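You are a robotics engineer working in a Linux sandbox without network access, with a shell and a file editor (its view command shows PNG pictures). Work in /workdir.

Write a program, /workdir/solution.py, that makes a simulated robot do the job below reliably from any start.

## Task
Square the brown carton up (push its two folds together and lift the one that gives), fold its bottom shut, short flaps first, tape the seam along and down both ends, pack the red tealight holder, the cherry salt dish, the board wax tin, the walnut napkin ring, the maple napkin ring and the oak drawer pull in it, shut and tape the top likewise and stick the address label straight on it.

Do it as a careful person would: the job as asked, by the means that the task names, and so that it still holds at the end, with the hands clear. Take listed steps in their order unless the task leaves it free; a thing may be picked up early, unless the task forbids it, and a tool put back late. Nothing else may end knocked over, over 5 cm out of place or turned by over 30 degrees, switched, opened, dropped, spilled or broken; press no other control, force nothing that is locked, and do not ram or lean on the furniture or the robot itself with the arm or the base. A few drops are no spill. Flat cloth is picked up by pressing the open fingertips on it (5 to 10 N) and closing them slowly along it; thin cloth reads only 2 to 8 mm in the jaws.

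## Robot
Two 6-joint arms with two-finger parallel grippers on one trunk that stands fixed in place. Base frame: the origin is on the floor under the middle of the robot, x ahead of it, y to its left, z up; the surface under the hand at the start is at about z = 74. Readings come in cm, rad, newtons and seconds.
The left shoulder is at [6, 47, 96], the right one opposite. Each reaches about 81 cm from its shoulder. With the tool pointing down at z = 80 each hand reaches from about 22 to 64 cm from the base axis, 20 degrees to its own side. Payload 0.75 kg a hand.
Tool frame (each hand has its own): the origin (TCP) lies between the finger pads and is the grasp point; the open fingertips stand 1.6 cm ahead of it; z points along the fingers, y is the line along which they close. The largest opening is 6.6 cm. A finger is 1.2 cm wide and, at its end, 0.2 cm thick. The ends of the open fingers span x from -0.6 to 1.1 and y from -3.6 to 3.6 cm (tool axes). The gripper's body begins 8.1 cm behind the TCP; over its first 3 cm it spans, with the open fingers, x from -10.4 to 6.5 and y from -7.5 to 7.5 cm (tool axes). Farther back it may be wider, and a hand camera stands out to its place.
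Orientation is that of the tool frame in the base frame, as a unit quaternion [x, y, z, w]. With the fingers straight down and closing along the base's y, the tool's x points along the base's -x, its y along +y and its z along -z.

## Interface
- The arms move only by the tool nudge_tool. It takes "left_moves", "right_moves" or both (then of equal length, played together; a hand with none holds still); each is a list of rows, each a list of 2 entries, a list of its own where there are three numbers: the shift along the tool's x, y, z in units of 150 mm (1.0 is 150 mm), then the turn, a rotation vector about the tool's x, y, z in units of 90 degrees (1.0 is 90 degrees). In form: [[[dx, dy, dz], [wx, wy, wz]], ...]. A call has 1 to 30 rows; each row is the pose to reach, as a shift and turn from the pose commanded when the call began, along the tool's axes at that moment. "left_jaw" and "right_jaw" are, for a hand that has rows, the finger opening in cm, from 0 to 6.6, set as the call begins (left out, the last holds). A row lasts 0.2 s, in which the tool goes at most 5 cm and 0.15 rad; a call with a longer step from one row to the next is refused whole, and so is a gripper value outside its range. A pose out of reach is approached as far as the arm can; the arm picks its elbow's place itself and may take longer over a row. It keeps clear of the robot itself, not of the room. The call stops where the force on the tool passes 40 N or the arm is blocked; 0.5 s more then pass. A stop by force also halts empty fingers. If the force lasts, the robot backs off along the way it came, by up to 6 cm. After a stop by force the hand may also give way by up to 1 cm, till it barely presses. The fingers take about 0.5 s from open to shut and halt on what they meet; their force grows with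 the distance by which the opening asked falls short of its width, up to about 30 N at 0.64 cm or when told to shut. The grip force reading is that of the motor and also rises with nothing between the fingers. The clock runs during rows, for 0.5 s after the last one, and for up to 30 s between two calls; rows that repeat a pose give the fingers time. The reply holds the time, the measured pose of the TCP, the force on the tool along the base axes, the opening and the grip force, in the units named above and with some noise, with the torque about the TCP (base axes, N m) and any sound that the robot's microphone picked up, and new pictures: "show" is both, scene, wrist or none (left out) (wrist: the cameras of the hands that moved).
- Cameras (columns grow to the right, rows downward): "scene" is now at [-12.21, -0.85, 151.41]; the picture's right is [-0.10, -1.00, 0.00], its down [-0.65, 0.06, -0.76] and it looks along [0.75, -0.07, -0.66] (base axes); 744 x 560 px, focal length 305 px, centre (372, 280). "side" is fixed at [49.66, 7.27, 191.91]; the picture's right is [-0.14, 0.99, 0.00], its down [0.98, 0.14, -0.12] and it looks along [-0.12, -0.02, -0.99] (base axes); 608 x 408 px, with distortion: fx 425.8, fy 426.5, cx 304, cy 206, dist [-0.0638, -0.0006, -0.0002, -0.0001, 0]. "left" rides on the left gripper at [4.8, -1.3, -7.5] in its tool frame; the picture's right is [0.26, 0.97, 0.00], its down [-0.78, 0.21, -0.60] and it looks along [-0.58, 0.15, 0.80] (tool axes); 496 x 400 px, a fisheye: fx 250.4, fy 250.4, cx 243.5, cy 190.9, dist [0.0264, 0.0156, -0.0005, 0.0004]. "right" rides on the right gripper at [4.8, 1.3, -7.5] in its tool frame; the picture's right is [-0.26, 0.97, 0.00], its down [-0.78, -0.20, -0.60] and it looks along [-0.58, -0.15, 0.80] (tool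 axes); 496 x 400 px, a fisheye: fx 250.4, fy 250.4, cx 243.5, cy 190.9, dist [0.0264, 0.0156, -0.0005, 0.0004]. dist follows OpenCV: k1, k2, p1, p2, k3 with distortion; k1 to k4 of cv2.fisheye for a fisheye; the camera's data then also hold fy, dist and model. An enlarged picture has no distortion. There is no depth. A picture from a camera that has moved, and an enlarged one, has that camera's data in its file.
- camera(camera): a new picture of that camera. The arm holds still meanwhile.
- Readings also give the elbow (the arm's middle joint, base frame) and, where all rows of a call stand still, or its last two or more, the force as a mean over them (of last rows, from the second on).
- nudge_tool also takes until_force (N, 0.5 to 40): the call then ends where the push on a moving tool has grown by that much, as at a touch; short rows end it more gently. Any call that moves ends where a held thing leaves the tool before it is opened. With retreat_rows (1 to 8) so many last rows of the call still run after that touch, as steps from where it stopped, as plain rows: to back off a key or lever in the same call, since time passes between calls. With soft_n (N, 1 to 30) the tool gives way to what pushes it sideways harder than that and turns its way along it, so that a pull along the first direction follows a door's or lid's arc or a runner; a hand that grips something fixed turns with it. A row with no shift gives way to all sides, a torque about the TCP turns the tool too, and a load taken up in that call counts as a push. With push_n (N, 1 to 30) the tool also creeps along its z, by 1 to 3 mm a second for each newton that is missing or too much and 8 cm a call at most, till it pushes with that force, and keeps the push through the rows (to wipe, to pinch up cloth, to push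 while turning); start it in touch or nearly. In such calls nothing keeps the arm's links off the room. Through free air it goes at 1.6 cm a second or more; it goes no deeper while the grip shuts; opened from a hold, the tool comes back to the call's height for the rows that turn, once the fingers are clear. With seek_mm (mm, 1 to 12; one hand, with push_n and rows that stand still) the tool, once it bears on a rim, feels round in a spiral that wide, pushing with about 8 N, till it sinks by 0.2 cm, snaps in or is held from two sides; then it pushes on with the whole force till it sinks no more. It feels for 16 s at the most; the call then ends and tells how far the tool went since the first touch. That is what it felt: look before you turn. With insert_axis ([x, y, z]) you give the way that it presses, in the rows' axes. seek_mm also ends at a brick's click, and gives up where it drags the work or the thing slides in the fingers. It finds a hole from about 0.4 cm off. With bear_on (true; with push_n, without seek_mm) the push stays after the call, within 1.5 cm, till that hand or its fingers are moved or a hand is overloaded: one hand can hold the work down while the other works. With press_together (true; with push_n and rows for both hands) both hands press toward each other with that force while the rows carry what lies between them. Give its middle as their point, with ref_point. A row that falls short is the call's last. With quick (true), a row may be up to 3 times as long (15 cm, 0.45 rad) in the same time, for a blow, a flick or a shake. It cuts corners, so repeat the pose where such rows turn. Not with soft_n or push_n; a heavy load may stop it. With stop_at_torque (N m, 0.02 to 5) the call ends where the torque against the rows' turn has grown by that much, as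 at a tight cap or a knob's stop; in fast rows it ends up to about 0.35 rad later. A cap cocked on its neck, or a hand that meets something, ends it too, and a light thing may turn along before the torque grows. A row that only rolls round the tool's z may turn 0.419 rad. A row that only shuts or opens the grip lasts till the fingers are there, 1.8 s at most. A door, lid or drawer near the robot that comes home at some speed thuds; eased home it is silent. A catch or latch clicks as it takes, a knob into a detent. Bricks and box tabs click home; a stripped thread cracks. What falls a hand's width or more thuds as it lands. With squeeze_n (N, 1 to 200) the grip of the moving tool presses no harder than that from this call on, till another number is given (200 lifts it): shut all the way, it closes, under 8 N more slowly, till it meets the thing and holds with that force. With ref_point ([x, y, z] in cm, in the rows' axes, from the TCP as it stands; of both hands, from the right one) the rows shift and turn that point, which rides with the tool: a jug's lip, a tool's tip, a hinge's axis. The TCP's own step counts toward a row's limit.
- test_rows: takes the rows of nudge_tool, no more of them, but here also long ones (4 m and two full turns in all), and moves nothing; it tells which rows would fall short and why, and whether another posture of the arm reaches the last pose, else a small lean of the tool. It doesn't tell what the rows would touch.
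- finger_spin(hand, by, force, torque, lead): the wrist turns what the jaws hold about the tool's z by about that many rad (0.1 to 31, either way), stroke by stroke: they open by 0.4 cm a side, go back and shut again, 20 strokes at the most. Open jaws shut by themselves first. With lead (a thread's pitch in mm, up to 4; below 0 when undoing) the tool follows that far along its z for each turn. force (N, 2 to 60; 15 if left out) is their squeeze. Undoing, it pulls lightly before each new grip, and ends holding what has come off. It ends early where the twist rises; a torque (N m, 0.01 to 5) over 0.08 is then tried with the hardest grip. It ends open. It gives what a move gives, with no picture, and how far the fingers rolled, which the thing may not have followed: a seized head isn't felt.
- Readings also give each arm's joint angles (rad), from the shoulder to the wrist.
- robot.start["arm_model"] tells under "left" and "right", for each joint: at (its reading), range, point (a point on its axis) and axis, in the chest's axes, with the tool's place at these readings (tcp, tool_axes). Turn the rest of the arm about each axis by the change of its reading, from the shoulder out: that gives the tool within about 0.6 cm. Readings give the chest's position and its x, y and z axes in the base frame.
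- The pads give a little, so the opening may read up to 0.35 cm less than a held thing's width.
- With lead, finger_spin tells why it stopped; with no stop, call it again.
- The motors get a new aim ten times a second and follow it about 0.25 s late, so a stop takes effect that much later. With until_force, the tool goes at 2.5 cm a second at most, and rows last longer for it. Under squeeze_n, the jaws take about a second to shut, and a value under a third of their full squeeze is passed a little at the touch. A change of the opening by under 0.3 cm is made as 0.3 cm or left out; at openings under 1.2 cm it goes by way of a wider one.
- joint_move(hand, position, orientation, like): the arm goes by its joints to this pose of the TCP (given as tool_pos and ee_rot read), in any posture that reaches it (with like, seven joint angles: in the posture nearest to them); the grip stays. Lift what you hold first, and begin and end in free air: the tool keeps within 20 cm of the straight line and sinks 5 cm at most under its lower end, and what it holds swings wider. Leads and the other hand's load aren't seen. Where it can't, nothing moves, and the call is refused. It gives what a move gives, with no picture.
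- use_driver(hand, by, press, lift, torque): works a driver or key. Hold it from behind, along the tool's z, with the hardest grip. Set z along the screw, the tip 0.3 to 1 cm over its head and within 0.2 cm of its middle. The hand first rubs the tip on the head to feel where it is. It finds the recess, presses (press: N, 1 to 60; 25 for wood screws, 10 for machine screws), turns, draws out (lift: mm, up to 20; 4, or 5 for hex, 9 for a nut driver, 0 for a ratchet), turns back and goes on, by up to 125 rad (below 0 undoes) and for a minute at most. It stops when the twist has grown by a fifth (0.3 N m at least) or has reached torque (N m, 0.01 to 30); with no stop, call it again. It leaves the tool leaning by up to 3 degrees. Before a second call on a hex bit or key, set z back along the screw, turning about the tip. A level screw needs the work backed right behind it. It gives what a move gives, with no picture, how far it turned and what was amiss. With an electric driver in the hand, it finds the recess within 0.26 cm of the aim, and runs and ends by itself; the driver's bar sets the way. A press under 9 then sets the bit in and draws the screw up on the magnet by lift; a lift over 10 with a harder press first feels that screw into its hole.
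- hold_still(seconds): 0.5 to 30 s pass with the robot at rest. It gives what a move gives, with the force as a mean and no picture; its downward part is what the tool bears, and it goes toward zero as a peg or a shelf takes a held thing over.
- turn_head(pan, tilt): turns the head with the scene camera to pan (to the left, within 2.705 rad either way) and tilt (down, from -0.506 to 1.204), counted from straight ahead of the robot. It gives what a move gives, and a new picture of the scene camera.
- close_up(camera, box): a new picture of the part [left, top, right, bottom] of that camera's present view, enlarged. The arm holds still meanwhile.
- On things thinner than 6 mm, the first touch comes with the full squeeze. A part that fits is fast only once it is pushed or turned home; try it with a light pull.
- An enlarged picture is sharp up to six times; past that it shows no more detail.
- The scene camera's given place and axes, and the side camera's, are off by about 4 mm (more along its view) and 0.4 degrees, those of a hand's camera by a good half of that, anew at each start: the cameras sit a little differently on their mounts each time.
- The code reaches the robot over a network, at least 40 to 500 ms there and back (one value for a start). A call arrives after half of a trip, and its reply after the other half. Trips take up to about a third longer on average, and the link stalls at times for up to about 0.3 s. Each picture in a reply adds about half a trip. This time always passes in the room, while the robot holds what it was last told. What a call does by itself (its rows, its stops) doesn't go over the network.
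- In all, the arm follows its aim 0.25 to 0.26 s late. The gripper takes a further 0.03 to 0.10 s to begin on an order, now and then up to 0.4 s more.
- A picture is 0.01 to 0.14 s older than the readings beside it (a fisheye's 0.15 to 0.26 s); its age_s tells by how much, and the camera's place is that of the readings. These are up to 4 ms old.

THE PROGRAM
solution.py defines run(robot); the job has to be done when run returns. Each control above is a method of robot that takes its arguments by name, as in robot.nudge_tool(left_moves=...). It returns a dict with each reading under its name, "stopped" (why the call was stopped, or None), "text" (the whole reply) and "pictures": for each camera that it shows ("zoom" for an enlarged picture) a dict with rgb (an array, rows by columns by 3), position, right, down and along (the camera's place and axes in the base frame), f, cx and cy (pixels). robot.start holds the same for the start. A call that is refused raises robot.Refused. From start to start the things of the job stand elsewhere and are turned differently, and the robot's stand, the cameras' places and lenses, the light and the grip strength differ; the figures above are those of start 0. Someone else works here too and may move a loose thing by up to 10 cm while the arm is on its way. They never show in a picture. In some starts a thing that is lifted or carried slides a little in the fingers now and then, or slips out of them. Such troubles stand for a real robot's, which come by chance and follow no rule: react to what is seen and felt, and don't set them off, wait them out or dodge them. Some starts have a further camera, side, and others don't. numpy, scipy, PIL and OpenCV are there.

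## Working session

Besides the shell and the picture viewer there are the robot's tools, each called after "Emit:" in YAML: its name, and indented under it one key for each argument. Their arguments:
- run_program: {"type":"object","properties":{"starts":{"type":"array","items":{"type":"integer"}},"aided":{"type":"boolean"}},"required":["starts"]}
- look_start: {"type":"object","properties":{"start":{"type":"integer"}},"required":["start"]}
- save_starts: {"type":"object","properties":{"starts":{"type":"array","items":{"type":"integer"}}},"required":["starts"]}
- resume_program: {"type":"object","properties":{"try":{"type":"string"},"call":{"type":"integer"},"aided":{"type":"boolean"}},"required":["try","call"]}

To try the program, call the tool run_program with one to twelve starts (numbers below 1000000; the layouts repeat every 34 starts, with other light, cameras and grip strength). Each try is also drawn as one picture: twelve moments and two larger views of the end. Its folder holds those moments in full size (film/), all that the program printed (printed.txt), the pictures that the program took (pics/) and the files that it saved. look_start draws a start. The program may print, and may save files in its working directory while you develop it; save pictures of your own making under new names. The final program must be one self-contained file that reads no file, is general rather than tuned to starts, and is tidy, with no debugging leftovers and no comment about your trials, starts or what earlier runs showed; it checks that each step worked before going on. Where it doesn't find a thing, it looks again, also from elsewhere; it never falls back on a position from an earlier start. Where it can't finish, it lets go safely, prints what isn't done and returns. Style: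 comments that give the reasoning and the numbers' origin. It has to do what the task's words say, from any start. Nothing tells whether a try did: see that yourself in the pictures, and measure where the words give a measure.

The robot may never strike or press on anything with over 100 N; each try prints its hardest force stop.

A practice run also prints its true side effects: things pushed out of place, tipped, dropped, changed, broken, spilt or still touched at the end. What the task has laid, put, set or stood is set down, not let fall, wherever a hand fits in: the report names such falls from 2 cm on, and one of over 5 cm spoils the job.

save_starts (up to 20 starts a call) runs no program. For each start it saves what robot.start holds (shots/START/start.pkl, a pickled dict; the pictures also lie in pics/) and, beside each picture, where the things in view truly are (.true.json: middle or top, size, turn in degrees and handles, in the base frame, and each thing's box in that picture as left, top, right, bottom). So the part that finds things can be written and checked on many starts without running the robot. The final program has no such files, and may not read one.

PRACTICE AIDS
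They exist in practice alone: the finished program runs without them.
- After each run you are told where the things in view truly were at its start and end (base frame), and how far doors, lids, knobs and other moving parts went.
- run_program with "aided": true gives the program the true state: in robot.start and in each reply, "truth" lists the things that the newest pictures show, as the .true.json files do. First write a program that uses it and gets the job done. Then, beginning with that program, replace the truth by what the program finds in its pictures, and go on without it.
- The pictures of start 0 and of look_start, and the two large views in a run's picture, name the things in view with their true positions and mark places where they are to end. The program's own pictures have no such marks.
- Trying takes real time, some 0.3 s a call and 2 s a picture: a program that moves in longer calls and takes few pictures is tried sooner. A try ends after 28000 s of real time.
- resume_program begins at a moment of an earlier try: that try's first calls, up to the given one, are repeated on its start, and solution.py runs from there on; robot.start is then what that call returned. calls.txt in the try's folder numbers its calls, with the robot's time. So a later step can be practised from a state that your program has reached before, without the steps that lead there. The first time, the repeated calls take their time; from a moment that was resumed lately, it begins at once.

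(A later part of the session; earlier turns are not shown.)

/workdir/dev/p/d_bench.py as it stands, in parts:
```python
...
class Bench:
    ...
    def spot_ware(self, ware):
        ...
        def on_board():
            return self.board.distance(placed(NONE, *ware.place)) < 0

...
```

```bash
cd /workdir; for s in 3 17 24 15 21; do echo "#### $s"; awk '/== spread/{p=1} p' runs/079_start$s/log.txt | cut -c1-210 | head -48; cat runs/079_start$s/places.txt; echo; done
```

```text
#### 3
== spread at call 279
  spot red tealight holder 3.0 [37.8 45.6 -5. ] 0.90
  spot board of goods 3.0 [ 41.4  36.5 174.6] 0.74
  spot red tealight holder 3.0 [38.7 46.4 -5.1] 0.91
  last look red tealight holder 0.41
  [287] stopped: stopped in row 4 (left hand): the force on the tool passed its limit at 61 N (the readings are from after the stop); the commanded pose is now the measured one
RETRY [287] stopped in row 4 (left hand): the force on the tool passed its limit at 61 N (the readings are from after the stop); the commanded pose is now the measured one ['run', 'pack', '<genexpr>', 'pick', '
[287] x | l tip=39.9,46.2,78.9 e=0.0,0.0,0.0 F=2,-0,4 w=6.58 | r tip=24.9,-44.1,102.3 e=0.0,0.0,0.0 F=1,0,-0 w=0.0
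C 35.9,-1.0,5.2 y-29 t90 w88 t lnan rnan f-48 b-48
  [292] seen 36.1,-0.7,-28.3,90.0 [-47   1 -48  -2] fit 0.64 | C 36.1,-1.2,5.2 y-29 t90 w88 t lnan r0 f-48 b-48
  spot red tealight holder 3.0 [38.7 46.3 -4.9] 0.89
  last look red tealight holder 0.44
  [299] red tealight holder: l lag 0.0,-0.2,0.4 w 5.13 | C 35.9,-1.0,5.2 y-29 t90 w88
  [303] in: l lag -0.0,0.4,-0.2 w 5.13 | C 35.9,-1.0,5.2 y-29 t90 w88
     teal(-1.8,3.5,0.4)t5 C 35.9,-1.0,5.2 y-29 t90 w88
  spot cherry salt dish 3.0 [45.  27.5  0. ] 0.88
  spot board of goods 3.0 [ 41.4  36.5 174.6] 0.81
  spot cherry salt dish 3.0 [46.  27.9  0. ] 0.85
  last look cherry salt dish 0.43
  [314] cherry salt dish: l lag 0.4,-0.7,1.5 w 3.43 | C 35.9,-1.0,5.2 y-29 t90 w88
  spot cherry salt dish 3.0 [45.1 28.5  0. ] 0.89
  last look cherry salt dish 0.43
  [323] cherry salt dish: l lag -0.0,-0.7,0.8 w 2.07 | C 35.9,-1.0,5.2 y-29 t90 w88
  spot cherry salt dish 3.0 [44.9 28.7  0. ] 0.89
  last look cherry salt dish 0.43
  [332] cherry salt dish: l lag -0.2,-0.6,0.8 w 2.0 | C 35.9,-1.0,5.2 y-29 t90 w88
  spot cherry salt dish 3.0 [44.2 28.8  0. ] 0.90
  last look cherry salt dish 0.44
  [341] cherry salt dish: l lag 0.1,0.1,0.4 w 5.38 | C 35.9,-1.0,5.2 y-29 t90 w88
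  [345] in: l lag -0.1,-0.2,0.6 w 5.38 | C 35.9,-1.0,5.2 y-29 t90 w88
     teal(-1.9,4.6,0.4)t5 salt(0.6,-3.7,0.4)t0 C 35.9,-1.0,5.2 y-29 t90 w88
  spot board wax tin 3.0 [46.7 44.8  0. ] 0.76
  spot board of goods 3.0 [ 41.5  36.5 174.8] 0.83
  spot board wax tin 3.0 [47.7 45.5  0. ] 0.69
  last look board wax tin 0.58
  [355] stopped: stopped in row 4 (left hand): the force on the tool passed its limit at 41 N (the readings are from after the stop); the commanded pose is now the measured one
RETRY [355] stopped in row 4 (left hand): the force on the tool passed its limit at 41 N (the readings are from after the stop); the commanded pose is now the measured one ['run', 'pack', '<genexpr>', 'pick', '
[355] x | l tip=47.5,45.7,77.6 e=0.0,0.0,0.0 F=-0,0,6 w=6.6 | r tip=24.9,-44.1,102.4 e=0.0,0.0,0.0 F=-0,0,0 w=0.0
C 35.9,-1.0,5.2 y-29 t90 w88 t lnan rnan f-48 b-48
  [360] seen 36.1,-0.7,-28.4,90.0 [-47   1 -48  -2] fit 0.63 | C 36.1,-1.2,5.2 y-29 t90 w88 t lnan r0 f-48 b-48
  spot board wax tin 3.0 [47.8 45.5  0. ] 0.70
  last look board wax tin 0.57
  [366] stopped: stopped in row 4 (left hand): the force on the tool passed its limit at 40 N (the readings are from after the stop); the commanded pose is now the measured one
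RETRY [366] stopped in row 4 (left hand): the force on the tool passed its limit at 40 N (the readings are from after the stop); the commanded pose is now the measured one ['run', 'pack', '<genexpr>', 'pick', '
[366] x | l tip=47.7,45.8,77.6 e=0.0,0.0,0.0 F=-1,-0,4 w=6.6 | r tip=25.0,-44.0,102.5 e=0.0,0.0,0.0 F=-1,-1,-0 w=0.0
C 35.9,-1.0,5.2 y-29 t90 w88 t lnan rnan f-48 b-48
TROUBLE [366] stopped in row 4 (left hand): the force on the tool passed its limit at 40 N (the readings are from after the stop); the commanded pose is now the measured one ['run', 'pack', '<genexpr>', 'pick']
[366] x | l tip=47.7,45.8,77.6 e=0.0,0.0,0.0 F=-1,-0,4 w=6.6 | r tip=25.0,-44.0,102.5 e=0.0,0.0,0.0 F=-1,-1,-0 w=0.0
{'front': 22.5, 'back': 65.0, 'tape gun': [39.7, -28.62, 5.12], 'board of goods': [41.55, 36.5, 174.62], 'address label': [46.2, -47.5, 335.75], 'red tealight holder': [37.97, 45.58, -4.75], 'cherry salt dish': [45.15, 27.43, 0.0], 'board wax tin': [46.77, 44.78, 0.0], 'walnut napkin ring': [36.35, 28.25, 0.0], 'maple napkin ring': [46.0, 36.12, 0.0], 'oak drawer pull': [37.22, 36.95, 0.0]}
#### 17
== spread at call 335
  spot red tealight holder 3.0 [50.2 50.3 52.6] 0.92
  spot board of goods 3.0 [ 48.5  40.8 142.8] 0.77
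  spot red tealight holder 3.0 [51.3 51.2 53.4] 0.92
  last look red tealight holder 0.46
  [343] stopped: stopped in row 4 (left hand): the force on the tool passed its limit at 54 N (the readings are from after the stop); the commanded pose is now the measured one
RETRY [343] stopped in row 4 (left hand): the force on the tool passed its limit at 54 N (the readings are from after the stop); the commanded pose is now the measured one ['run', 'pack', '<genexpr>', 'pick', '
[343] x | l tip=51.6,51.0,78.8 e=0.0,0.0,0.0 F=-2,-1,5 w=6.59 | r tip=24.9,-44.1,102.3 e=0.0,0.0,0.0 F=-0,-0,1 w=0.0
C 36.0,4.0,5.2 y-30 t90 w88 t lnan rnan f-47 b-49
  [348] seen 36.0,4.2,-28.8,90.0 [-46   0 -48  -2] fit 0.68 | C 36.2,3.9,5.2 y-30 t90 w88 t lnan r0 f-47 b-49
  spot red tealight holder 3.0 [51.4 51.2 53.1] 0.91
  last look red tealight holder 0.49
  [354] stopped: stopped in row 4 (left hand): the force on the tool passed its limit at 48 N (the readings are from after the stop); the commanded pose is now the measured one
RETRY [354] stopped in row 4 (left hand): the force on the tool passed its limit at 48 N (the readings are from after the stop); the commanded pose is now the measured one ['run', 'pack', '<genexpr>', 'pick', '
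[354] x | l tip=51.6,50.9,78.8 e=0.0,0.0,0.0 F=-2,-1,5 w=6.59 | r tip=25.0,-44.0,102.5 e=0.0,0.0,0.0 F=-1,-0,-1 w=0.0
C 36.0,4.0,5.2 y-30 t90 w88 t lnan rnan f-47 b-49
  [359] seen 36.0,4.2,-28.8,90.0 [-46   0 -48  -2] fit 0.68 | C 36.2,3.9,5.2 y-30 t90 w88 t lnan r0 f-47 b-49
  spot red tealight holder 3.0 [51.5 51.2 53.4] 0.91
  last look red tealight holder 0.46
  [365] stopped: stopped in row 4 (left hand): the force on the tool passed its limit at 46 N (the readings are from after the stop); the commanded pose is now the measured one
RETRY [365] stopped in row 4 (left hand): the force on the tool passed its limit at 46 N (the readings are from after the stop); the commanded pose is now the measured one ['run', 'pack', '<genexpr>', 'pick', '
[365] x | l tip=52.1,51.2,78.8 e=0.0,0.0,0.0 F=1,0,5 w=6.59 | r tip=25.0,-44.0,102.4 e=0.0,0.0,0.0 F=0,0,-0 w=0.0
C 36.0,4.0,5.2 y-30 t90 w88 t lnan rnan f-47 b-49
TROUBLE [365] stopped in row 4 (left hand): the force on the tool passed its limit at 46 N (the readings are from after the stop); the commanded pose is now the measured one ['run', 'pack', '<genexpr>', 'pick']
[365] x | l tip=52.1,51.2,78.8 e=0.0,0.0,0.0 F=1,0,5 w=6.59 | r tip=25.0,-44.0,102.4 e=0.0,0.0,0.0 F=0,0,-0 w=0.0
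C 36.0,4.0,5.2 y-30 t90 w88 t lnan rnan f-47 b-49
{'front': 23.5, 'back': 71.0, 'tape gun': [45.62, -21.75, 350.25], 'board of goods': [48.63, 40.7, 142.75], 'address label': [43.08, -42.7, 341.88], 'red tealight holder': [50.35, 50.3, 52.75], 'cherry salt dish': [46.9, 31.15, 0.0], 'board wax tin': [57.43, 45.0, 0.0], 'walnut napkin ring': [39.83, 36.48, 0.0], 'maple napkin ring': [52.2, 38.1, 0.0], 'oak drawer pull': [45.18, 43.45, 0.0]}
#### 24
== spread at call 207
  spot red tealight holder 3.0 [36.1 35.2 47.4] 0.93
  spot board of goods 3.0 [ 38.7  44.6 137.5] 0.64
  spot red tealight holder 3.0 [36.9 35.8 48.4] 0.91
  last look red tealight holder 0.45
  [216] red tealight holder: l lag -0.0,0.0,0.4 w 5.12 | C 36.6,2.5,5.2 y-30 t90 w89
  [220] in: l lag -0.1,0.2,-0.1 w 5.12 | C 36.6,2.5,5.2 y-30 t90 w89
     teal(-1.9,3.2,0.4)t5 C 36.6,2.5,5.2 y-30 t90 w89
  spot cherry salt dish 3.0 [41.3 54.   0. ] 0.89
  spot board of goods 3.0 [ 38.7  44.6 137.6] 0.79
  spot cherry salt dish 3.0 [42.2 54.9  0. ] 0.84
  spot cherry salt dish 3.0 [42.2 54.9  0. ] 0.84
  last look cherry salt dish 0.50
  [233] stopped: stopped in row 1 (left hand): the force on the tool passed its limit at 43 N (the readings are from after the stop); the commanded pose is now the measured one
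RETRY [233] stopped in row 1 (left hand): the force on the tool passed its limit at 43 N (the readings are from after the stop); the commanded pose is now the measured one ['run', 'pack', '<genexpr>', 'pick', '
[233] x | l tip=42.9,54.9,76.3 e=0.0,0.0,0.0 F=3,3,6 w=6.17 | r tip=24.7,-44.1,102.2 e=0.0,0.0,0.0 F=0,1,-1 w=0.0
C 36.8,2.4,5.2 y-30 t90 w89 t lnan rnan f-48 b-49
  [238] seen 36.2,2.3,-29.5,90.0 [-48   0 -49  -2] fit 0.73 | C 36.8,2.4,5.2 y-30 t90 w89 t lnan r0 f-48 b-49
  spot cherry salt dish 3.0 [41.9 54.4  0. ] 0.85
  last look cherry salt dish 0.43
  [244] stopped: stopped in row 4 (left hand): the force on the tool passed its limit at 48 N (the readings are from after the stop); the commanded pose is now the measured one
RETRY [244] stopped in row 4 (left hand): the force on the tool passed its limit at 48 N (the readings are from after the stop); the commanded pose is now the measured one ['run', 'pack', '<genexpr>', 'pick', '
[244] x | l tip=42.3,54.3,76.4 e=0.0,0.0,0.0 F=-2,0,6 w=6.6 | r tip=25.0,-43.9,102.5 e=0.0,0.0,0.0 F=-0,0,1 w=0.0
C 36.6,2.5,5.2 y-30 t90 w89 t lnan rnan f-48 b-49
  [249] seen 36.2,2.3,-29.5,90.0 [-48   0 -49  -2] fit 0.73 | C 36.8,2.4,5.2 y-30 t90 w89 t lnan r0 f-48 b-49
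  spot cherry salt dish 3.0 [41.2 53.7  0. ] 0.86
  last look cherry salt dish 0.37
  [255] stopped: stopped in row 4 (left hand): the force on the tool passed its limit at 42 N (the readings are from after the stop); the commanded pose is now the measured one
RETRY [255] stopped in row 4 (left hand): the force on the tool passed its limit at 42 N (the readings are from after the stop); the commanded pose is now the measured one ['run', 'pack', '<genexpr>', 'pick', '
[255] x | l tip=41.5,53.7,76.3 e=0.0,0.0,0.0 F=1,1,5 w=6.6 | r tip=25.0,-44.0,102.5 e=0.0,0.0,0.0 F=-0,0,-0 w=0.0
C 36.6,2.5,5.2 y-30 t90 w89 t lnan rnan f-48 b-49
TROUBLE [255] stopped in row 4 (left hand): the force on the tool passed its limit at 42 N (the readings are from after the stop); the commanded pose is now the measured one ['run', 'pack', '<genexpr>', 'pick']
[255] x | l tip=41.5,53.7,76.3 e=0.0,0.0,0.0 F=1,1,5 w=6.6 | r tip=25.0,-44.0,102.5 e=0.0,0.0,0.0 F=-0,0,-0 w=0.0
C 36.6,2.5,5.2 y-30 t90 w89 t lnan rnan f-48 b-49
{'front': 22.0, 'back': 65.0, 'tape gun': [38.9, -21.88, 353.12], 'board of goods': [38.57, 44.48, 137.62], 'address label': [40.65, -43.68, 10.88], 'red tealight holder': [36.0, 35.08, 47.5], 'cherry salt dish': [41.17, 53.83, 0.0], 'board wax tin': [29.5, 41.02, 0.0], 'walnut napkin ring': [47.65, 47.88, 0.0], 'maple napkin ring': [35.35, 47.43, 0.0], 'oak drawer pull': [41.87, 41.5, 0.0]}
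#### 15
== spread at call 269
  spot red tealight holder 3.0 [40.2 21.5  2.5] 0.75
  spot board of goods 3.0 [48.8 26.3 92.4] 0.53
  spot red tealight holder 3.0 [41.1 21.9  2.2] 0.73
  last look red tealight holder 0.43
  [278] red tealight holder: l lag 0.1,0.2,0.4 w 5.15 | C 36.2,-0.6,5.2 y-30 t90 w89
  [282] in: l lag 0.0,0.1,0.0 w 5.15 | C 36.2,-0.6,5.2 y-30 t90 w89
     teal(-0.1,3.4,0.4)t0 C 36.2,-0.6,5.2 y-30 t90 w89
  spot cherry salt dish 3.0 [57.4 31.   0. ] 0.90
  spot board of goods 3.0 [48.9 26.1 92.8] 0.62
  spot cherry salt dish 3.0 [58.5 31.4  0. ] 0.87
  last look cherry salt dish 0.40
  [293] cherry salt dish: l lag -0.3,-1.4,0.8 w 2.0 | C 36.2,-0.6,5.2 y-30 t90 w89
  spot cherry salt dish 3.0 [58.4 30.3  0. ] 0.89
  spot cherry salt dish 3.0 [58.4 30.3  0. ] 0.89
  last look cherry salt dish 0.50
  [304] cherry salt dish: l lag -0.0,-1.2,0.8 w 2.0 | C 36.2,-0.6,5.2 y-30 t90 w89
  spot cherry salt dish 3.0 [58.5 29.9  0. ] 0.88
  last look cherry salt dish 0.36
  [313] cherry salt dish: l lag 0.7,-0.1,1.2 w 0.52 | C 36.2,-0.6,5.2 y-30 t90 w89
  spot cherry salt dish 3.0 [57.6 27.8  0. ] 0.88
  spot cherry salt dish 3.0 [57.6 27.8  0. ] 0.88
  last look cherry salt dish 0.31
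  [324] cherry salt dish: l lag 0.6,-0.9,1.8 w 2.68 | C 36.2,-0.6,5.2 y-30 t90 w89
  [325] left hand out of reach, approached as far as the arm can: row 1 (row 1: the arm can't take that pose from this posture; short by 0.0 cm and 0.07 rad)
RETRY [325] a hand fell short of its way ['run', 'pack', '<genexpr>', 'pick', 'jaws']
[325] x | l tip=58.8,26.2,77.7 e=0.0,0.0,0.0 F=1,-1,-1 w=6.58 | r tip=24.6,-44.0,102.4 e=0.0,0.0,0.0 F=-1,-0,0 w=0.0
C 36.2,-0.6,5.2 y-30 t90 w89 t lnan rnan fnan b-49
  [330] seen 35.9,-0.6,-29.6,90.0 [-48  -1 -48  -1] fit 0.73 | C 36.3,-0.6,5.2 y-30 t90 w89 t lnan r0 f-49 b-49
  spot cherry salt dish 3.0 [57.2 26.2  0. ] 0.89
  spot cherry salt dish 3.0 [57.2 26.1  0. ] 0.89
  last look cherry salt dish 0.52
  [339] cherry salt dish: l lag 0.6,-0.9,1.8 w 2.73 | C 36.2,-0.6,5.2 y-30 t90 w89
  [340] left hand out of reach, approached as far as the arm can: row 1 (row 1: the arm can't take that pose from this posture; short by 0.0 cm and 0.07 rad)
RETRY [340] a hand fell short of its way ['run', 'pack', '<genexpr>', 'pick', 'jaws']
[340] x | l tip=58.2,24.5,77.7 e=0.0,0.0,0.0 F=3,0,0 w=6.58 | r tip=24.9,-44.0,102.4 e=0.0,0.0,0.0 F=0,-0,-0 w=0.0
C 36.2,-0.6,5.2 y-30 t90 w89 t l0 rnan fnan b-49
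  [345] seen 35.9,-0.6,-29.6,90.0 [-48  -1 -48  -1] fit 0.72 | C 36.3,-0.6,5.2 y-30 t90 w89 t lnan r0 f-49 b-49
  spot cherry salt dish 3.0 [56.3 24.7  0. ] 0.85
  spot cherry salt dish 3.0 [56.3 24.7  0. ] 0.85
  last look cherry salt dish 0.49
  [354] cherry salt dish: l lag 0.6,-0.1,1.2 w 0.49 | C 36.2,-0.6,5.2 y-30 t90 w89
  spot cherry salt dish 3.0 [54.  24.1  0. ] 0.74
  spot cherry salt dish 3.0 [54.  24.1  0. ] 0.74
  last look cherry salt dish 0.52
  [365] cherry salt dish: l lag 0.0,-0.2,0.4 w 5.41 | C 36.2,-0.6,5.2 y-30 t90 w89
  [369] in: l lag -0.2,-0.2,0.6 w 5.41 | C 36.2,-0.6,5.2 y-30 t90 w89
     teal(-0.1,4.7,0.4)t0 salt(0.3,-3.7,0.4)t0 C 36.2,-0.6,5.2 y-30 t90 w89
{'front': 23.0, 'back': 70.0, 'tape gun': [45.3, -38.22, 3.0], 'board of goods': [48.95, 26.45, 92.38], 'address label': [50.12, -61.07, 17.62], 'red tealight holder': [40.45, 21.67, 92.75], 'cherry salt dish': [57.58, 31.25, 0.0], 'board wax tin': [40.07, 30.52, 0.0], 'walnut napkin ring': [57.95, 22.43, 0.0], 'maple napkin ring': [48.85, 30.88, 0.0], 'oak drawer pull': [49.28, 22.05, 0.0]}
#### 21
== spread at call 270
  spot red tealight holder 3.0 [66.3 24.9 72. ] 0.87
  spot board of goods 3.0 [56.6 23.4 71.9] 0.52
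  spot red tealight holder 3.0 [67.5 25.3 71.8] 0.88
  spot red tealight holder 3.0 [67.5 25.3 71.8] 0.89
  last look red tealight holder 0.27
  spot red tealight holder 3.0 [67.5 25.3 71.8] 0.89
  last look red tealight holder 0.31
  [287] red tealight holder: l lag 1.6,-1.0,3.9 w 4.52 | C 35.9,-0.8,5.2 y-29 t90 w88
  [288] stopped: stopped in row 3 (left hand): the held thing left the tool; the commanded pose is now the measured one
RETRY [288] stopped in row 3 (left hand): the held thing left the tool; the commanded pose is now the measured one ['run', 'pack', 'go', 'move', 'move']
[288] x | l tip=68.1,25.2,82.6 e=0.0,0.0,0.0 F=2,-0,-3 w=1.95 | r tip=24.7,-44.2,102.4 e=0.0,0.0,0.0 F=1,1,0 w=0.0
C 35.9,-0.8,5.2 y-29 t90 w88 t lnan rnan f-48 b-49
  [293] seen 35.8,-0.5,-28.4,90.0 [-48  -1 -47  -1] fit 0.72 | C 36.1,-0.9,5.2 y-29 t90 w88 t lnan r0 f-48 b-49
  spot red tealight holder 3.0 [67.3 24.9 72.6] 0.88
  last look red tealight holder 0.28
  spot red tealight holder 3.0 [67.3 24.9 72.6] 0.88
  last look red tealight holder 0.23
  spot red tealight holder 3.0 [67.3 24.9 72.6] 0.88
  last look red tealight holder 0.25
  spot red tealight holder 3.0 [67.3 24.9 72.8] 0.88
  last look red tealight holder 0.25
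  spot red tealight holder 3.0 [67.3 24.9 72.6] 0.88
  last look red tealight holder 0.24
  spot red tealight holder 3.0 [67.3 24.9 72.6] 0.88
  last look red tealight holder 0.25
RETRY [329] the red tealight holder couldn't be picked up ['run', 'pack']
[329] x | l tip=67.8,24.9,90.3 e=0.0,0.1,0.2 F=0,-0,-2 w=6.59 | r tip=24.9,-44.1,102.4 e=-0.1,-0.1,0.0 F=-0,0,-1 w=0.0
C 35.9,-0.8,5.2 y-29 t90 w88 t l0 rnan f-48 b-49
  [334] seen 35.8,-0.5,-28.4,90.0 [-48  -1 -47  -1] fit 0.72 | C 36.1,-0.9,5.2 y-29 t90 w88 t lnan r0 f-48 b-49
  spot red tealight holder 3.0 [67.4 24.9 72.6] 0.88
  last look red tealight holder 0.31
  [341] red tealight holder: l lag 0.4,-0.0,0.7 w 5.15 | C 35.9,-0.8,5.2 y-29 t90 w88
  [345] in: l lag -0.0,0.0,0.0 w 5.15 | C 35.9,-0.8,5.2 y-29 t90 w88
     teal(-2.8,3.2,0.4)t7 C 35.9,-0.8,5.2 y-29 t90 w88
  spot cherry salt dish 3.0 [47.  21.9  0. ] 0.88
  spot board of goods 3.0 [56.6 23.3 71.9] 0.49
  spot cherry salt dish 3.0 [48.  22.3  0. ] 0.85
  last look cherry salt dish 0.50
  [356] cherry salt dish: l lag 0.1,0.1,0.4 w 5.38 | C 35.9,-0.8,5.2 y-29 t90 w88
  [360] in: l lag 0.0,-0.2,0.6 w 5.38 | C 35.9,-0.8,5.2 y-29 t90 w88
     teal(-3.0,3.7,0.4)t7 salt(0.4,-3.5,0.4)t0 C 35.9,-0.8,5.2 y-29 t90 w88
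  spot board wax tin 3.0 [63.5 16.5  0. ] 0.75
  spot board of goods 3.0 [56.6 23.3 71.9] 0.63
  spot board wax tin 3.0 [64.8 16.8  0. ] 0.69
  spot board wax tin 3.0 [64.8 16.7  0. ] 0.67
  last look board wax tin 0.49
  [373] board wax tin: l lag 0.2,0.0,0.3 w 4.99 | C 35.9,-0.8,5.2 y-29 t90 w88
{'front': 23.25, 'back': 68.0, 'tape gun': [45.68, -37.4, 1.88], 'board of goods': [56.73, 23.3, 72.0], 'address label': [43.15, -56.52, 355.88], 'red tealight holder': [66.45, 24.8, 72.38], 'cherry salt dish': [47.1, 21.83, 0.0], 'board wax tin': [63.68, 16.43, 0.0], 'walnut napkin ring': [49.83, 30.2, 0.0], 'maple napkin ring': [55.43, 19.13, 0.0], 'oak drawer pull': [58.25, 27.53, 0.0]}
```

```bash
cd /workdir; sed -i 's/return self.board.distance(placed(NONE, \*ware.place)) < 0/return self.board.distance(placed(NONE, *ware.place)) <= 0/' dev/p/d_bench.py; grep -n "board.distance" dev/p/d_bench.py; for s in 4; do echo "#### $s"; awk '/== stand/{p=1} p' runs/079_start$s/log.txt | grep -v "short\|long (" | cut -c1-190 | head -60; done
```

```text
156:            return self.board.distance(placed(NONE, *ware.place)) <= 0
#### 4
== stand at call 94
  [108] seen 35.9,0.4,-28.8,87.1 [ 0 88  0 88] fit 0.52 | C 36.2,0.5,13.1 y-29 t90 w88 b l97 r98 f-2 b-2
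  flap 1 down 0.41 up 0.19
  flap 3 down 0.57 up 0.47
  [117] above: b l89 r89 f52 b52 | lag 0.0,0.0,-0.2 -0.2,-0.1,-0.1 C 36.0,0.5,13.1 y-29 t90 w89
  [118] held: b l90 r90 f90 b90 | lag 0.0,-0.0,0.0 -0.2,-0.1,-0.1 C 36.0,0.6,13.1 y-29 t90 w89
  [118] held: l lag 0.0,-0.0,0.0 w 6.47 | C 36.0,0.6,13.1 y-29 t90 w89
  [119] seen 35.7,0.5,-29.0,90.0 [90 90 90 90] fit 0.56 | C 36.0,0.6,13.1 y-29 t90 w89 b l90 r90 f90 b90
  spot tape gun 3.0 [ 46.5 -26.1  -0.2] 0.89
  gun [ 46.5 -26.1  -0.2] [0 0 0]
  spot tape gun 3.0 [ 46.4 -26.1  -0.1] 0.76
  [126] gun gripped: r lag 0.1,0.1,-0.0 w 2.18 | C 36.0,0.6,13.1 y-29 t90 w89
  [128] stands: roller 32.8,-15.4,-8.5 rigid 34.0,-18.2,-8.8 p72 lean 20 lag 0.1,-0.0,0.3 w 2.18  f90 b90 C 36.0,0.6,13.1 y-29 
  gun in hand [-0.2  8.5  1.6  0.2] 0.64
  [131] (14.1, -4.2, 92, 0, 0): roller 13.1,-0.1,-4.1 rigid 13.4,-0.3,-4.6 p94 lean 0 lag -0.2,0.1,-0.5 w 2.18  f90 b90 C 36.0,0.5,13.1 y-29 
  [132] (12.6, -4.2, 103, 0, 0): roller 12.6,-0.3,-3.5 rigid 12.8,-0.4,-4.1 p104 lean -0 lag 0.2,-0.4,0.0 w 2.18  f90 b90 C 36.0,0.5,13.1 y-29 
  [133] (12.6, -4.2, 103, 7, 0): roller 12.7,0.0,-3.7 rigid 8.6,0.1,-1.7 p103 lean 0 lag 0.1,-0.1,0.3 w 2.65 rip f90 b90 C 36.0,0.5,13.1 y-29 
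  [134] (12.6, -1.3, 103, 7, 0): roller 12.7,-0.9,-1.1 rigid 8.4,-0.4,1.1 p103 lean -2 lag -0.0,-0.2,0.0 w 2.67  f90 b90 C 36.0,0.5,13.1 y-29 
  [135] (8.3, 2.6, 90, 0, 0): roller 7.8,1.6,2.1 rigid 7.9,-0.1,2.2 p91 lean 5 lag 0.0,0.1,-0.5 w 2.18  f90 b90 C 36.0,0.5,13.1 y-29 
  [136] (8.3, 1.35, 90, 0, 8): roller 8.4,1.3,1.5 rigid 8.8,-0.2,1.6 p89 lean 5 lag -0.2,-0.1,0.3 w 2.18 snap,rip f90 b90 C 36.0,0.5,13.1 y-29 
  [137] (6.5, 1.35, 88, 0, 8): roller 7.3,1.2,1.5 rigid 7.8,-0.2,1.6 p87 lean 5 lag 0.3,-0.4,0.3 w 2.18  f90 b90 C 36.0,0.5,13.1 y-29 
  [141] (1.5, 1.35, 83, 0, 8): roller 1.3,1.3,1.5 rigid 1.9,-0.2,1.6 p84 lean 5 lag 0.2,-0.3,0.2 w 2.18 rip,rip f90 b90 C 36.0,0.5,13.1 y-29 
  [142] (-4, 1.35, 77, 0, 8): roller -4.2,1.2,1.5 rigid -3.7,-0.1,1.7 p79 lean 4 lag 0.4,-0.2,0.3 w 2.18 rip,rip f90 b90 C 36.0,0.5,13.1 y-29 
  [143] (-9.2, 1.35, 72, 0, 8): roller -9.7,1.1,1.5 rigid -9.4,-0.1,1.7 p75 lean 4 lag 0.4,-0.2,0.3 w 2.18 rip,rip f90 b90 C 36.0,0.5,13.1 y-29 
  [144] (-14, 2.3, 50, 0, 0): roller -14.2,1.0,2.2 rigid -14.0,-0.3,2.6 p52 lean 4 lag 0.1,-0.2,0.2 w 2.18  f90 b90 C 36.0,0.5,13.1 y-29 
  [145] (-12.6, -2, 35, 0, 0): roller -12.7,1.2,-2.4 rigid -12.6,0.0,-1.8 p36 lean 4 lag 0.1,-0.0,0.0 w 2.18  f90 b90 C 36.0,0.5,13.1 y-29 
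  [146] (-12.6, -2, 35, -6, 0): roller -12.7,0.5,-2.0 rigid -10.5,0.7,1.1 p36 lean 1 lag 0.2,0.0,0.4 w 2.45 rip f90 b90 C 36.0,0.5,13.1 y-29 
  [147] (-12.6, -5, 35, -6, 0): roller -12.7,0.4,-5.1 rigid -10.5,0.6,-1.9 p36 lean 1 lag 0.1,0.0,0.4 w 2.46 rip f90 b90 C 36.0,0.5,13.1 y-29 
  [148] (-14.6, -4, 45, 0, 0): roller -18.4,-0.9,-6.5 rigid -15.1,-0.6,-4.2 p57 lean -0 lag -0.2,0.0,-0.2 w 2.45  f90 b90 C 36.0,0.5,13.1 y-29 
  [149] (-16, 7, 75, 0, 0): roller -17.5,1.9,6.5 rigid -16.3,-0.5,7.0 p79 lean 7 lag -0.0,-0.1,-0.1 w 2.24 snap f90 b90 C 36.0,0.5,13.1 y-29 
  [150] away: roller -13.0,-17.9,7.3 rigid -11.9,-20.1,8.0 p74 lean 7 lag 0.3,0.0,-0.1 w 2.24 snap f90 b90 C 36.0,0.5,13.1 y-29 
  [161] seen 35.7,0.6,-28.9,90.0 [90 90 90 90] fit 0.48 | C 36.0,0.8,13.1 y-29 t90 w89 b l90 rnan fnan b90
  tape [-8 12 -7] [ 8  7  6  6  5  4  4  3  3  3  2 -3] [8 8 8]
RETRY [166] tape is missing on the far end and the seam ['seal', 'run', 'inspect']
[166] x | l tip=24.9,44.0,102.3 e=-0.1,0.0,-0.1 F=0,-1,0 w=0.0 | r tip=24.9,-44.1,102.3 e=-0.1,-0.1,-0.1 F=3,0,0 w=6.58
C 36.0,0.7,13.1 y-29 t90 w89 b l90 rnan f90 b90
  [170] seen 35.7,0.7,-29.0,90.0 [90 90 90 90] fit 0.51 | C 36.0,0.8,13.1 y-29 t90 w89 b l90 rnan fnan b90
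  [179] above: b l90 r90 f90 b90 | lag 0.1,0.1,0.3 -0.2,0.1,-0.0 C 36.0,0.7,13.1 y-29 t90 w89
  [180] held: b l90 r90 f90 b90 | lag -0.1,0.2,0.0 -0.3,0.1,-0.0 C 35.9,0.6,13.1 y-29 t90 w89
  [180] held: l lag -0.1,0.2,0.0 w 6.57 | C 35.9,0.6,13.1 y-29 t90 w89
  [181] seen 35.6,0.5,-29.0,90.0 [90 90 90 90] fit 0.35 | C 35.9,0.6,13.1 y-29 t90 w89 b l90 r90 f90 b90
  [182] seen 35.6,0.5,-29.1,90.0 [90 90 90 90] fit 0.37 | C 35.9,0.6,13.1 y-29 t90 w89 b l90 r90 f90 b90
  spot tape gun 3.0 [ 47.4 -26.2   0.1] 0.88
  gun [ 47.4 -26.2   0.1] [0 0 0]
  spot tape gun 3.0 [ 47.4 -26.2   0.1] 0.75
  [189] gun gripped: r lag -0.1,0.0,-0.0 w 2.18 | C 35.9,0.6,13.1 y-29 t90 w89
  [191] stands: roller 33.4,-14.5,-8.6 rigid 35.0,-17.6,-8.9 p74 lean 22 lag 0.2,0.0,0.2 w 2.17 snap f90 b90 C 35.9,0.6,13.1 y-29 
  gun in hand [-0.1  9.8  0.4  0.2] 0.62
  [194] (14.1, -3.3, 92, 0, 0): roller 13.5,-0.0,-3.5 rigid 13.5,-0.3,-3.7 p94 lean 0 lag -0.1,0.1,-0.5 w 2.17  f90 b90 C 35.9,0.5,13.1 y-29 
  [195] (12.6, -3.3, 103, 0, 0): roller 12.6,0.2,-3.0 rigid 12.5,-0.1,-3.2 p104 lean 1 lag 0.1,-0.1,0.0 w 2.17  f90 b90 C 35.9,0.5,13.1 y-29 
  [196] (12.6, -3.3, 103, 7, 0): roller 12.6,0.1,-2.9 rigid 8.5,-0.0,-0.7 p104 lean 1 lag 0.1,0.0,0.3 w 2.63 rip f90 b90 C 35.9,0.5,13.1 y-29 
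  [197] (12.6, -1.3, 103, 7, 0): roller 12.7,-0.2,-1.0 rigid 8.4,-0.3,1.4 p103 lean 0 lag 0.1,-0.1,0.3 w 2.64  f90 b90 C 35.9,0.5,13.1 y-29 
  [198] (8.3, 2.6, 90, 0, 0): roller 8.3,1.5,1.9 rigid 8.1,-0.4,2.3 p90 lean 6 lag 0.0,-0.1,-0.4 w 2.18  f90 b90 C 35.9,0.5,13.1 y-29 
  [199] (8.3, 1.35, 90, 0, 8): roller 8.8,1.4,1.5 rigid 8.7,-0.1,1.9 p88 lean 6 lag -0.2,-0.0,0.6 w 2.18 snap,rip f90 b90 C 35.9,0.5,13.1 y-29 
  [200] (6.5, 1.35, 88, 0, 8): roller 7.8,1.2,1.5 rigid 7.9,-0.2,1.8 p86 lean 5 lag 0.3,-0.5,0.5 w 2.18  f90 b90 C 35.9,0.5,13.1 y-29 
  [204] (1.5, 1.35, 83, 0, 8): roller 2.0,1.4,1.5 rigid 2.2,-0.1,1.9 p83 lean 5 lag 0.3,-0.3,0.5 w 2.18 rip,rip f90 b90 C 35.9,0.5,13.1 y-29 
  [205] (-4, 1.35, 77, 0, 8): roller -3.5,1.1,1.5 rigid -3.6,-0.1,1.8 p77 lean 4 lag 0.5,-0.2,0.4 w 2.18 rip,rip f90 b90 C 35.9,0.5,13.1 y-29 
  [206] (-9.2, 1.35, 72, 0, 8): roller -9.2,1.2,1.5 rigid -9.2,-0.1,1.8 p74 lean 5 lag 0.5,-0.2,0.4 w 2.18 rip,rip f90 b90 C 35.9,0.5,13.1 y-29 
  [207] (-14, 2.3, 50, 0, 0): roller -13.7,1.0,2.3 rigid -13.9,-0.1,2.6 p50 lean 4 lag 0.2,0.0,0.2 w 2.18 rip f90 b90 C 35.9,0.5,13.1 y-29 
  [208] (-12.6, -2, 35, 0, 0): roller -12.7,1.1,-2.3 rigid -13.0,-0.2,-2.0 p36 lean 5 lag -0.1,0.0,0.0 w 2.18  f90 b90 C 35.9,0.5,13.1 y-29 
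```

```bash
cd /workdir; for d in $(ls -d runs/079_* | sort -V); do echo "#### $d"; grep -E "103, 7, 0|\(8.3, 1.35|^  tape |gun in hand" $d/log.txt | sed -E 's/ +f[0-9na]+ b[0-9na]+ C.*//; s/lag [^ ]+ //; s/\[[0-9]+\] //' | cut -c1-150 | awk '/gun in hand/{printf "\n%s", $0; next} /^  tape/{printf "\n     %s", $0; next} {sub(/ *\(/,"("); sub(/, 103, 7, 0\): roller/,")"); sub(/, 1.35, 90, 0, 8\): roller/,")"); sub(/rigid [^ ]+ /,""); printf " | %s", $0}'; echo; done
```

```text
#### runs/079_start3

  gun in hand [ 1.7  5.2  4.1 -0. ] 0.55 | (12.6, -3.3) 12.7,-0.7,-2.7 p106 lean -1 w 2.55 rip | (12.6, -1.3) 12.7,-1.3,-1.1 p106 lean -3 w 2.58 | (8.3) 7.8,-0.6,1.4 p92 lean -1 w 2.16 snap,rip
       tape [-8 12 -7] [ 6  5  5  5  4  4  3  3  2  2  2 -2] [9 8 8]
  gun in hand [-0.2  4.9  0.8  0.1] 0.71 | (12.6, -3.3) 12.7,-0.4,-2.8 p105 lean 1 w 2.48 rip | (12.6, -1.3) 12.6,-0.7,-0.9 p105 lean -0 w 2.48 | (8.3) 8.9,0.4,1.5 p88 lean 2 w 2.16 rip
       tape [12 12 -7] [6 5 5 5 4 4 3 3 2 2 2 1] [9 8 8]
#### runs/079_start4

  gun in hand [-0.2  8.5  1.6  0.2] 0.64 | (12.6, -4.2) 12.7,0.0,-3.7 p103 lean 0 w 2.65 rip | (12.6, -1.3) 12.7,-0.9,-1.1 p103 lean -2 w 2.67 | (8.3) 8.4,1.3,1.5 p89 lean 5 w 2.18 snap,rip
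       tape [-8 12 -7] [ 8  7  6  6  5  4  4  3  3  3  2 -3] [8 8 8]
  gun in hand [-0.1  9.8  0.4  0.2] 0.62 | (12.6, -3.3) 12.6,0.1,-2.9 p104 lean 1 w 2.63 rip | (12.6, -1.3) 12.7,-0.2,-1.0 p103 lean 0 w 2.64 | (8.3) 8.8,1.4,1.5 p88 lean 6 w 2.18 snap,rip
       tape [-8 12 -7] [ 8  7  6  6  5  5  4  3  3  3  3 -2] [8 8 9]
  gun in hand [-0.2 10.8  1.1  0.4] 0.63 | (12.6, -3.3) 12.8,-0.1,-2.8 p103 lean 0 w 2.65 rip | (12.6, -1.3) 12.9,-0.6,-1.4 p103 lean -1 w 2.65 | (8.3) 8.8,1.6,1.5 p88 lean 6 w 2.18
       tape [-8 12 -7] [ 8  6  6  6  5  5  4  4  3  3  2 -2] [9 9 9]
#### runs/079_start12

  gun in hand [ 0.2 11.8  1.6  0.4] 0.65 | (12.6, -5.0) 12.6,-0.3,-4.4 p104 lean 0 w 2.67 rip | (12.6, -1.3) 12.5,-0.9,-0.6 p104 lean -1 w 2.67 | (8.3) 8.7,0.9,1.5 p89 lean 5 w 2.17 snap,rip
#### runs/079_start15

  gun in hand [0.1 9.8 4.8 0.1] 0.52 | (12.6, -5.0) 12.5,-0.8,-4.4 p104 lean -2 w 2.83 rip | (12.6, -1.3) 12.6,-1.8,-1.6 p104 lean -4 w 2.83 | (8.3) 7.2,1.4,1.6 p93 lean 5 w 2.18 rip
       tape [12 12 13] [7 6 6 6 5 5 4 4 4 4 3 3] [-8 -7 -7]
  gun in hand [-0.2  9.7  0.8  0.3] 0.66 | (12.6, -3.3) 12.7,-0.5,-2.9 p102 lean -0 w 2.7 rip | (12.6, -1.3) 12.5,-1.0,-1.4 p103 lean -1 w 2.7 | (8.3) 8.5,1.2,1.6 p89 lean 6 w 2.18 snap,rip
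       tape [12 12 12] [7 6 6 6 5 5 4 4 4 4 3 4] [10 10 10]
#### runs/079_start17

  gun in hand [-0.3  3.6  2.8  0.6] 0.68 | (12.6, -5.0) 12.7,-0.4,-3.8 p106 lean -0 w 2.54 rip | (12.6, -1.3) 12.7,-1.0,-0.5 p106 lean -1 w 2.54 rip | (8.3) 8.4,0.7,1.5 p90 lean 3 w 2.16 snap,rip
       tape [-8 13 13] [ 6  6  5  5  4  4  3  3  3  2  2 -3] [ 9  9 -8]
  gun in hand [-5.7 10.1  6.4  0.6] 0.45 | (12.6, -3.3) 12.6,-0.5,-2.1 p107 lean -5 w 2.62 rip | (12.6, -1.3) 12.7,-1.1,-0.5 p107 lean -6 w 2.62 | (8.3) 7.7,1.4,1.3 p93 lean -0 w 2.16
       tape [-8 13 13] [ 6  6  5  5  4  4  4  3  3  2  2 -3] [ 9  9 -7]
  gun in hand [-0.2  4.   4.5  0.7] 0.60 | (12.6, -3.3) 12.7,-0.5,-1.8 p106 lean -1 w 2.59 rip | (12.6, -1.3) 12.7,-1.1,-0.2 p106 lean -2 w 2.59 | (8.3) 7.8,-0.8,1.4 p92 lean -2 w 2.16
       tape [13 13 14] [6 6 5 5 4 4 4 4 3 3 2 3] [ 9  9 -8]
#### runs/079_start21

  gun in hand [-0.6  4.3  0.2  0. ] 0.72 | (12.6, -4.2) 12.7,-0.1,-3.7 p104 lean -0 w 2.5 rip | (12.6, -1.3) 12.7,-0.4,-1.1 p104 lean -1 w 2.5 | (8.3) 8.5,1.0,1.5 p89 lean 4 w 2.18 snap,rip
       tape [-8 12 -7] [ 7  6  6  5  5  4  4  4  3  3  3 -2] [8 8 8]
  gun in hand [-0.6  4.2  1.   0.1] 0.71 | (12.6, -3.3) 12.9,-0.1,-2.7 p104 lean 0 w 2.54 rip | (12.6, -1.3) 12.7,-0.8,-1.1 p104 lean -1 w 2.54 | (8.3) 8.8,0.5,1.4 p89 lean 2 w 2.18 rip
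       tape [12 12 -8] [7 6 6 5 5 4 4 4 3 3 3 3] [8 8 8]
#### runs/079_start22

  gun in hand [-0.2  3.1  0.9 -0.2] 0.71 | (12.6, -5.0) 12.6,0.1,-4.4 p105 lean 1 w 2.5 rip | (12.6, -1.3) 12.7,-0.4,-1.3 p104 lean -0 w 2.52 rip
  gun in hand [-0.2  3.   1.   0. ] 0.69 | (12.6, -3.3) 12.6,-0.1,-2.8 p104 lean 0 w 2.52 rip | (12.6, -1.3) 12.5,-0.4,-1.2 p105 lean -1 w 2.52 rip
#### runs/079_start24

  gun in hand [-0.4  2.8  0.8  0.2] 0.71 | (12.6, -4.2) 12.5,-0.0,-3.4 p105 lean 2 w 2.43 rip | (12.6, -1.3) 12.6,-0.3,-0.9 p105 lean 1 w 2.44 rip | (8.3) 8.9,0.8,1.4 p87 lean 3 w 2.17 rip
       tape [13 11 -7] [5 4 4 3 2 2 2 1 1 1 1 2] [8 7 7]
#### runs/079_start29

  gun in hand [-0.1  8.8  1.2  0.3] 0.70 | (12.6, -3.3) 12.7,-0.4,-2.6 p104 lean 0 w 2.61 rip | (12.6, -1.3) 12.7,-0.7,-1.0 p104 lean -0 w 2.63 | (8.3) 8.8,1.0,1.5 p88 lean 4 w 2.18 snap,rip
       tape [-8 13 -7] [ 7  6  5  5  4  4  3  3  3  3  3 -2] [11 11 11]
  gun in hand [-0.2  5.7  0.5  0.2] 0.69 | (12.6, -3.3) 12.6,0.1,-2.8 p103 lean 1 w 2.57 rip | (12.6, -1.3) 12.7,-0.8,-1.1 p103 lean -1 w 2.57 | (8.3) 8.7,1.0,1.5 p88 lean 4 w 2.18 rip
       tape [13 12 -7] [7 6 5 5 4 4 4 3 3 3 3 3] [11 11 11]
  gun in hand [-0.4  5.7  0.2  0. ] 0.63 | (12.6, -5.0) 12.6,-0.0,-4.7 p103 lean -1 w 2.54 rip | (12.6, -1.3) 12.7,-0.5,-1.2 p103 lean -1 w 2.56 | (8.3) 9.0,0.9,1.4 p88 lean 2 w 2.18 snap,rip
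       tape [-9 -8 11] [ 8  7  6  6  5  5  5  4  4  4  4 -3] [5 5 5]
  gun in hand [-0.5  7.   1.2  0.5] 0.63 | (12.6, -3.3) 12.7,0.1,-2.6 p104 lean 1 w 2.56 rip | (12.6, -1.3) 12.7,-0.6,-0.9 p104 lean -0 w 2.57 | (8.3) 9.0,0.9,1.4 p89 lean 3 w 2.18 rip
       tape [12 11 11] [8 7 6 6 5 5 5 4 4 4 4 4] [5 4 4]
```

```bash
cd /workdir; for d in $(ls -d runs/078_* | sort -V); do echo "#### $d"; grep -E "103, 7, 0|\(8.3, 1.35|^  tape |gun in hand" $d/log.txt | sed -E 's/ +f[0-9na]+ b[0-9na]+ C.*//; s/lag [^ ]+ //; s/\[[0-9]+\] //' | cut -c1-150 | awk '{sub(/ *\(/,"("); sub(/, 103, 7, 0\): roller/,")"); sub(/, 1.35, 90, 0, 8\): roller/,")"); sub(/rigid [^ ]+ /,""); printf " | %s", $0} /^ *\(8.3/{printf "\n"}'; done; cat /tmp/t10.py
```

```text
#### runs/078_start1
 | (12.6, -2.6) 12.8,1.3,-2.0 p104 lean 8 w 2.46 rip | (12.6, -1.3) 12.6,0.8,-1.1 p105 lean 7 w 2.47 rip | (8.3) 9.1,0.8,1.5 p88 lean 7 w 2.17 rip
 | (12.6, -2.6) 12.6,1.2,-1.5 p106 lean 6 w 2.45 rip | (12.6, -1.3) 12.6,1.1,-0.6 p106 lean 6 w 2.45 | (8.3) 9.7,0.7,1.5 p88 lean 5 w 2.18 rip
#### runs/078_start2
 | (12.6, -2.6) 12.7,-0.1,-1.8 p105 lean 0 w 2.41 rip | (12.6, -1.3) 12.6,-0.4,-1.0 p106 lean -1 w 2.41 rip | (8.3) 9.6,-0.7,1.3 p87 lean -0 w 2.18 rip
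 | (12.6, -2.6) 12.7,-0.0,-1.8 p106 lean 1 w 2.39 rip | (12.6, -1.3) 12.7,-0.2,-0.9 p106 lean 1 w 2.39 rip | (8.3) 9.1,-0.5,1.4 p88 lean -0 w 2.18 rip
#### runs/078_start3
#### runs/078_start4
 | (12.6, -2.6) 12.5,2.0,-2.1 p104 lean 10 w 2.53 rip | (12.6, -1.3) 12.5,1.8,-1.1 p104 lean 10 w 2.53 rip | (8.3) 9.0,1.3,1.6 p87 lean 8 w 2.18 rip
#### runs/078_start7
 | (12.6, -2.6) 12.6,0.6,-1.9 p106 lean 7 w 2.41 rip | (12.6, -1.3) 12.5,0.3,-0.8 p106 lean 6 w 2.41 rip | (8.3) 9.1,-0.0,1.4 p88 lean 4 w 2.18 rip
#### runs/078_start8
 | (12.6, -2.6) 12.6,-0.2,-1.8 p105 lean 2 w 2.4 rip | (12.6, -1.3) 12.6,-0.9,-1.0 p105 lean 1 w 2.4 rip | (8.3) 9.4,-0.9,1.3 p87 lean -0 w 2.16 rip
#### runs/078_start9
 | (12.6, -2.6) 12.6,0.5,-2.2 p105 lean 5 w 2.46 rip | (12.6, -1.3) 12.6,-0.1,-1.2 p105 lean 4 w 2.46 rip | (8.3) 9.3,0.0,1.4 p88 lean 4 w 2.18 rip
#### runs/078_start10
 | (12.6, -2.6) 12.6,0.6,-2.3 p104 lean 6 w 2.47 rip | (12.6, -1.3) 12.6,-0.2,-1.6 p104 lean 5 w 2.47 rip | (8.3) 9.1,0.3,1.6 p87 lean 5 w 2.18 rip
 | (12.6, -2.6) 12.8,1.2,-2.0 p105 lean 0 w 2.45 rip | (12.6, -1.3) 12.7,0.4,-0.9 p105 lean -1 w 2.45 rip | (8.3) 9.5,-0.2,1.4 p88 lean -1 w 2.18 rip
#### runs/078_start11
 | (12.6, -2.6) 12.6,1.0,-2.0 p105 lean 5 w 2.43 rip | (12.6, -1.3) 12.7,0.8,-1.2 p105 lean 4 w 2.43 rip | (8.3) 9.0,0.9,1.6 p88 lean 5 w 2.16 rip
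 | (12.6, -2.6) 12.7,1.2,-1.8 p107 lean 2 w 2.4 rip | (12.6, -1.3) 12.6,0.3,-0.7 p107 lean -0 w 2.4 rip | (8.3) 10.2,-0.4,1.4 p88 lean 0 w 2.16 rip
#### runs/078_start12
import sys; sys.path.insert(0,'/workdir/dev')
from mock4 import *
def unwrap(view,c,side):
    """picture of an end wall (side=+-1) or the top (0), 10 px/cm"""
    a=np.arange(-8,8,.1)
    if side: P=c.top+side*(LENGTH/2+CARD)*c.e+a[None,:,None]*c.n-np.arange(-1,11,.1)[:,None,None]*Z
    else: P=c.top+np.arange(12,-12,-.2)[:,None,None]*c.e+a[None,:,None]*c.n
    return sample(view.rgb,view.project(P))
ims=[];L=[]
for r in runs(78):
    if sno(r) not in (1,2,4,10,11): continue
    V=unp(r+'/views.pkl'); S=shots(r)
    for v in V:
        if v['tag']=='far leg':
            B=pickle.load(open(r+f"/ck_{v['step']}.pkl",'rb'))[0]; c=Carton(B.carton.state,B.carton.height)
            f=[f for rec,f in S if rec['n']>v['n']][0]; sv=View(loadp(f),(B.errors*Bench.ERRORS)[22:])
            ims+=[unwrap(View(v),c,1),unwrap(sv,c,0),unwrap(sv,c,-1)]; L+=[f"{sno(r)} {v['step']} far",'top','near']
grid(ims,6,None,labels=L); im=np.array(Image.open('/tmp/m.png')); Image.fromarray(cv2.resize(im,None,fx=1.35,fy=1.35)).save('/tmp/m.png')
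```

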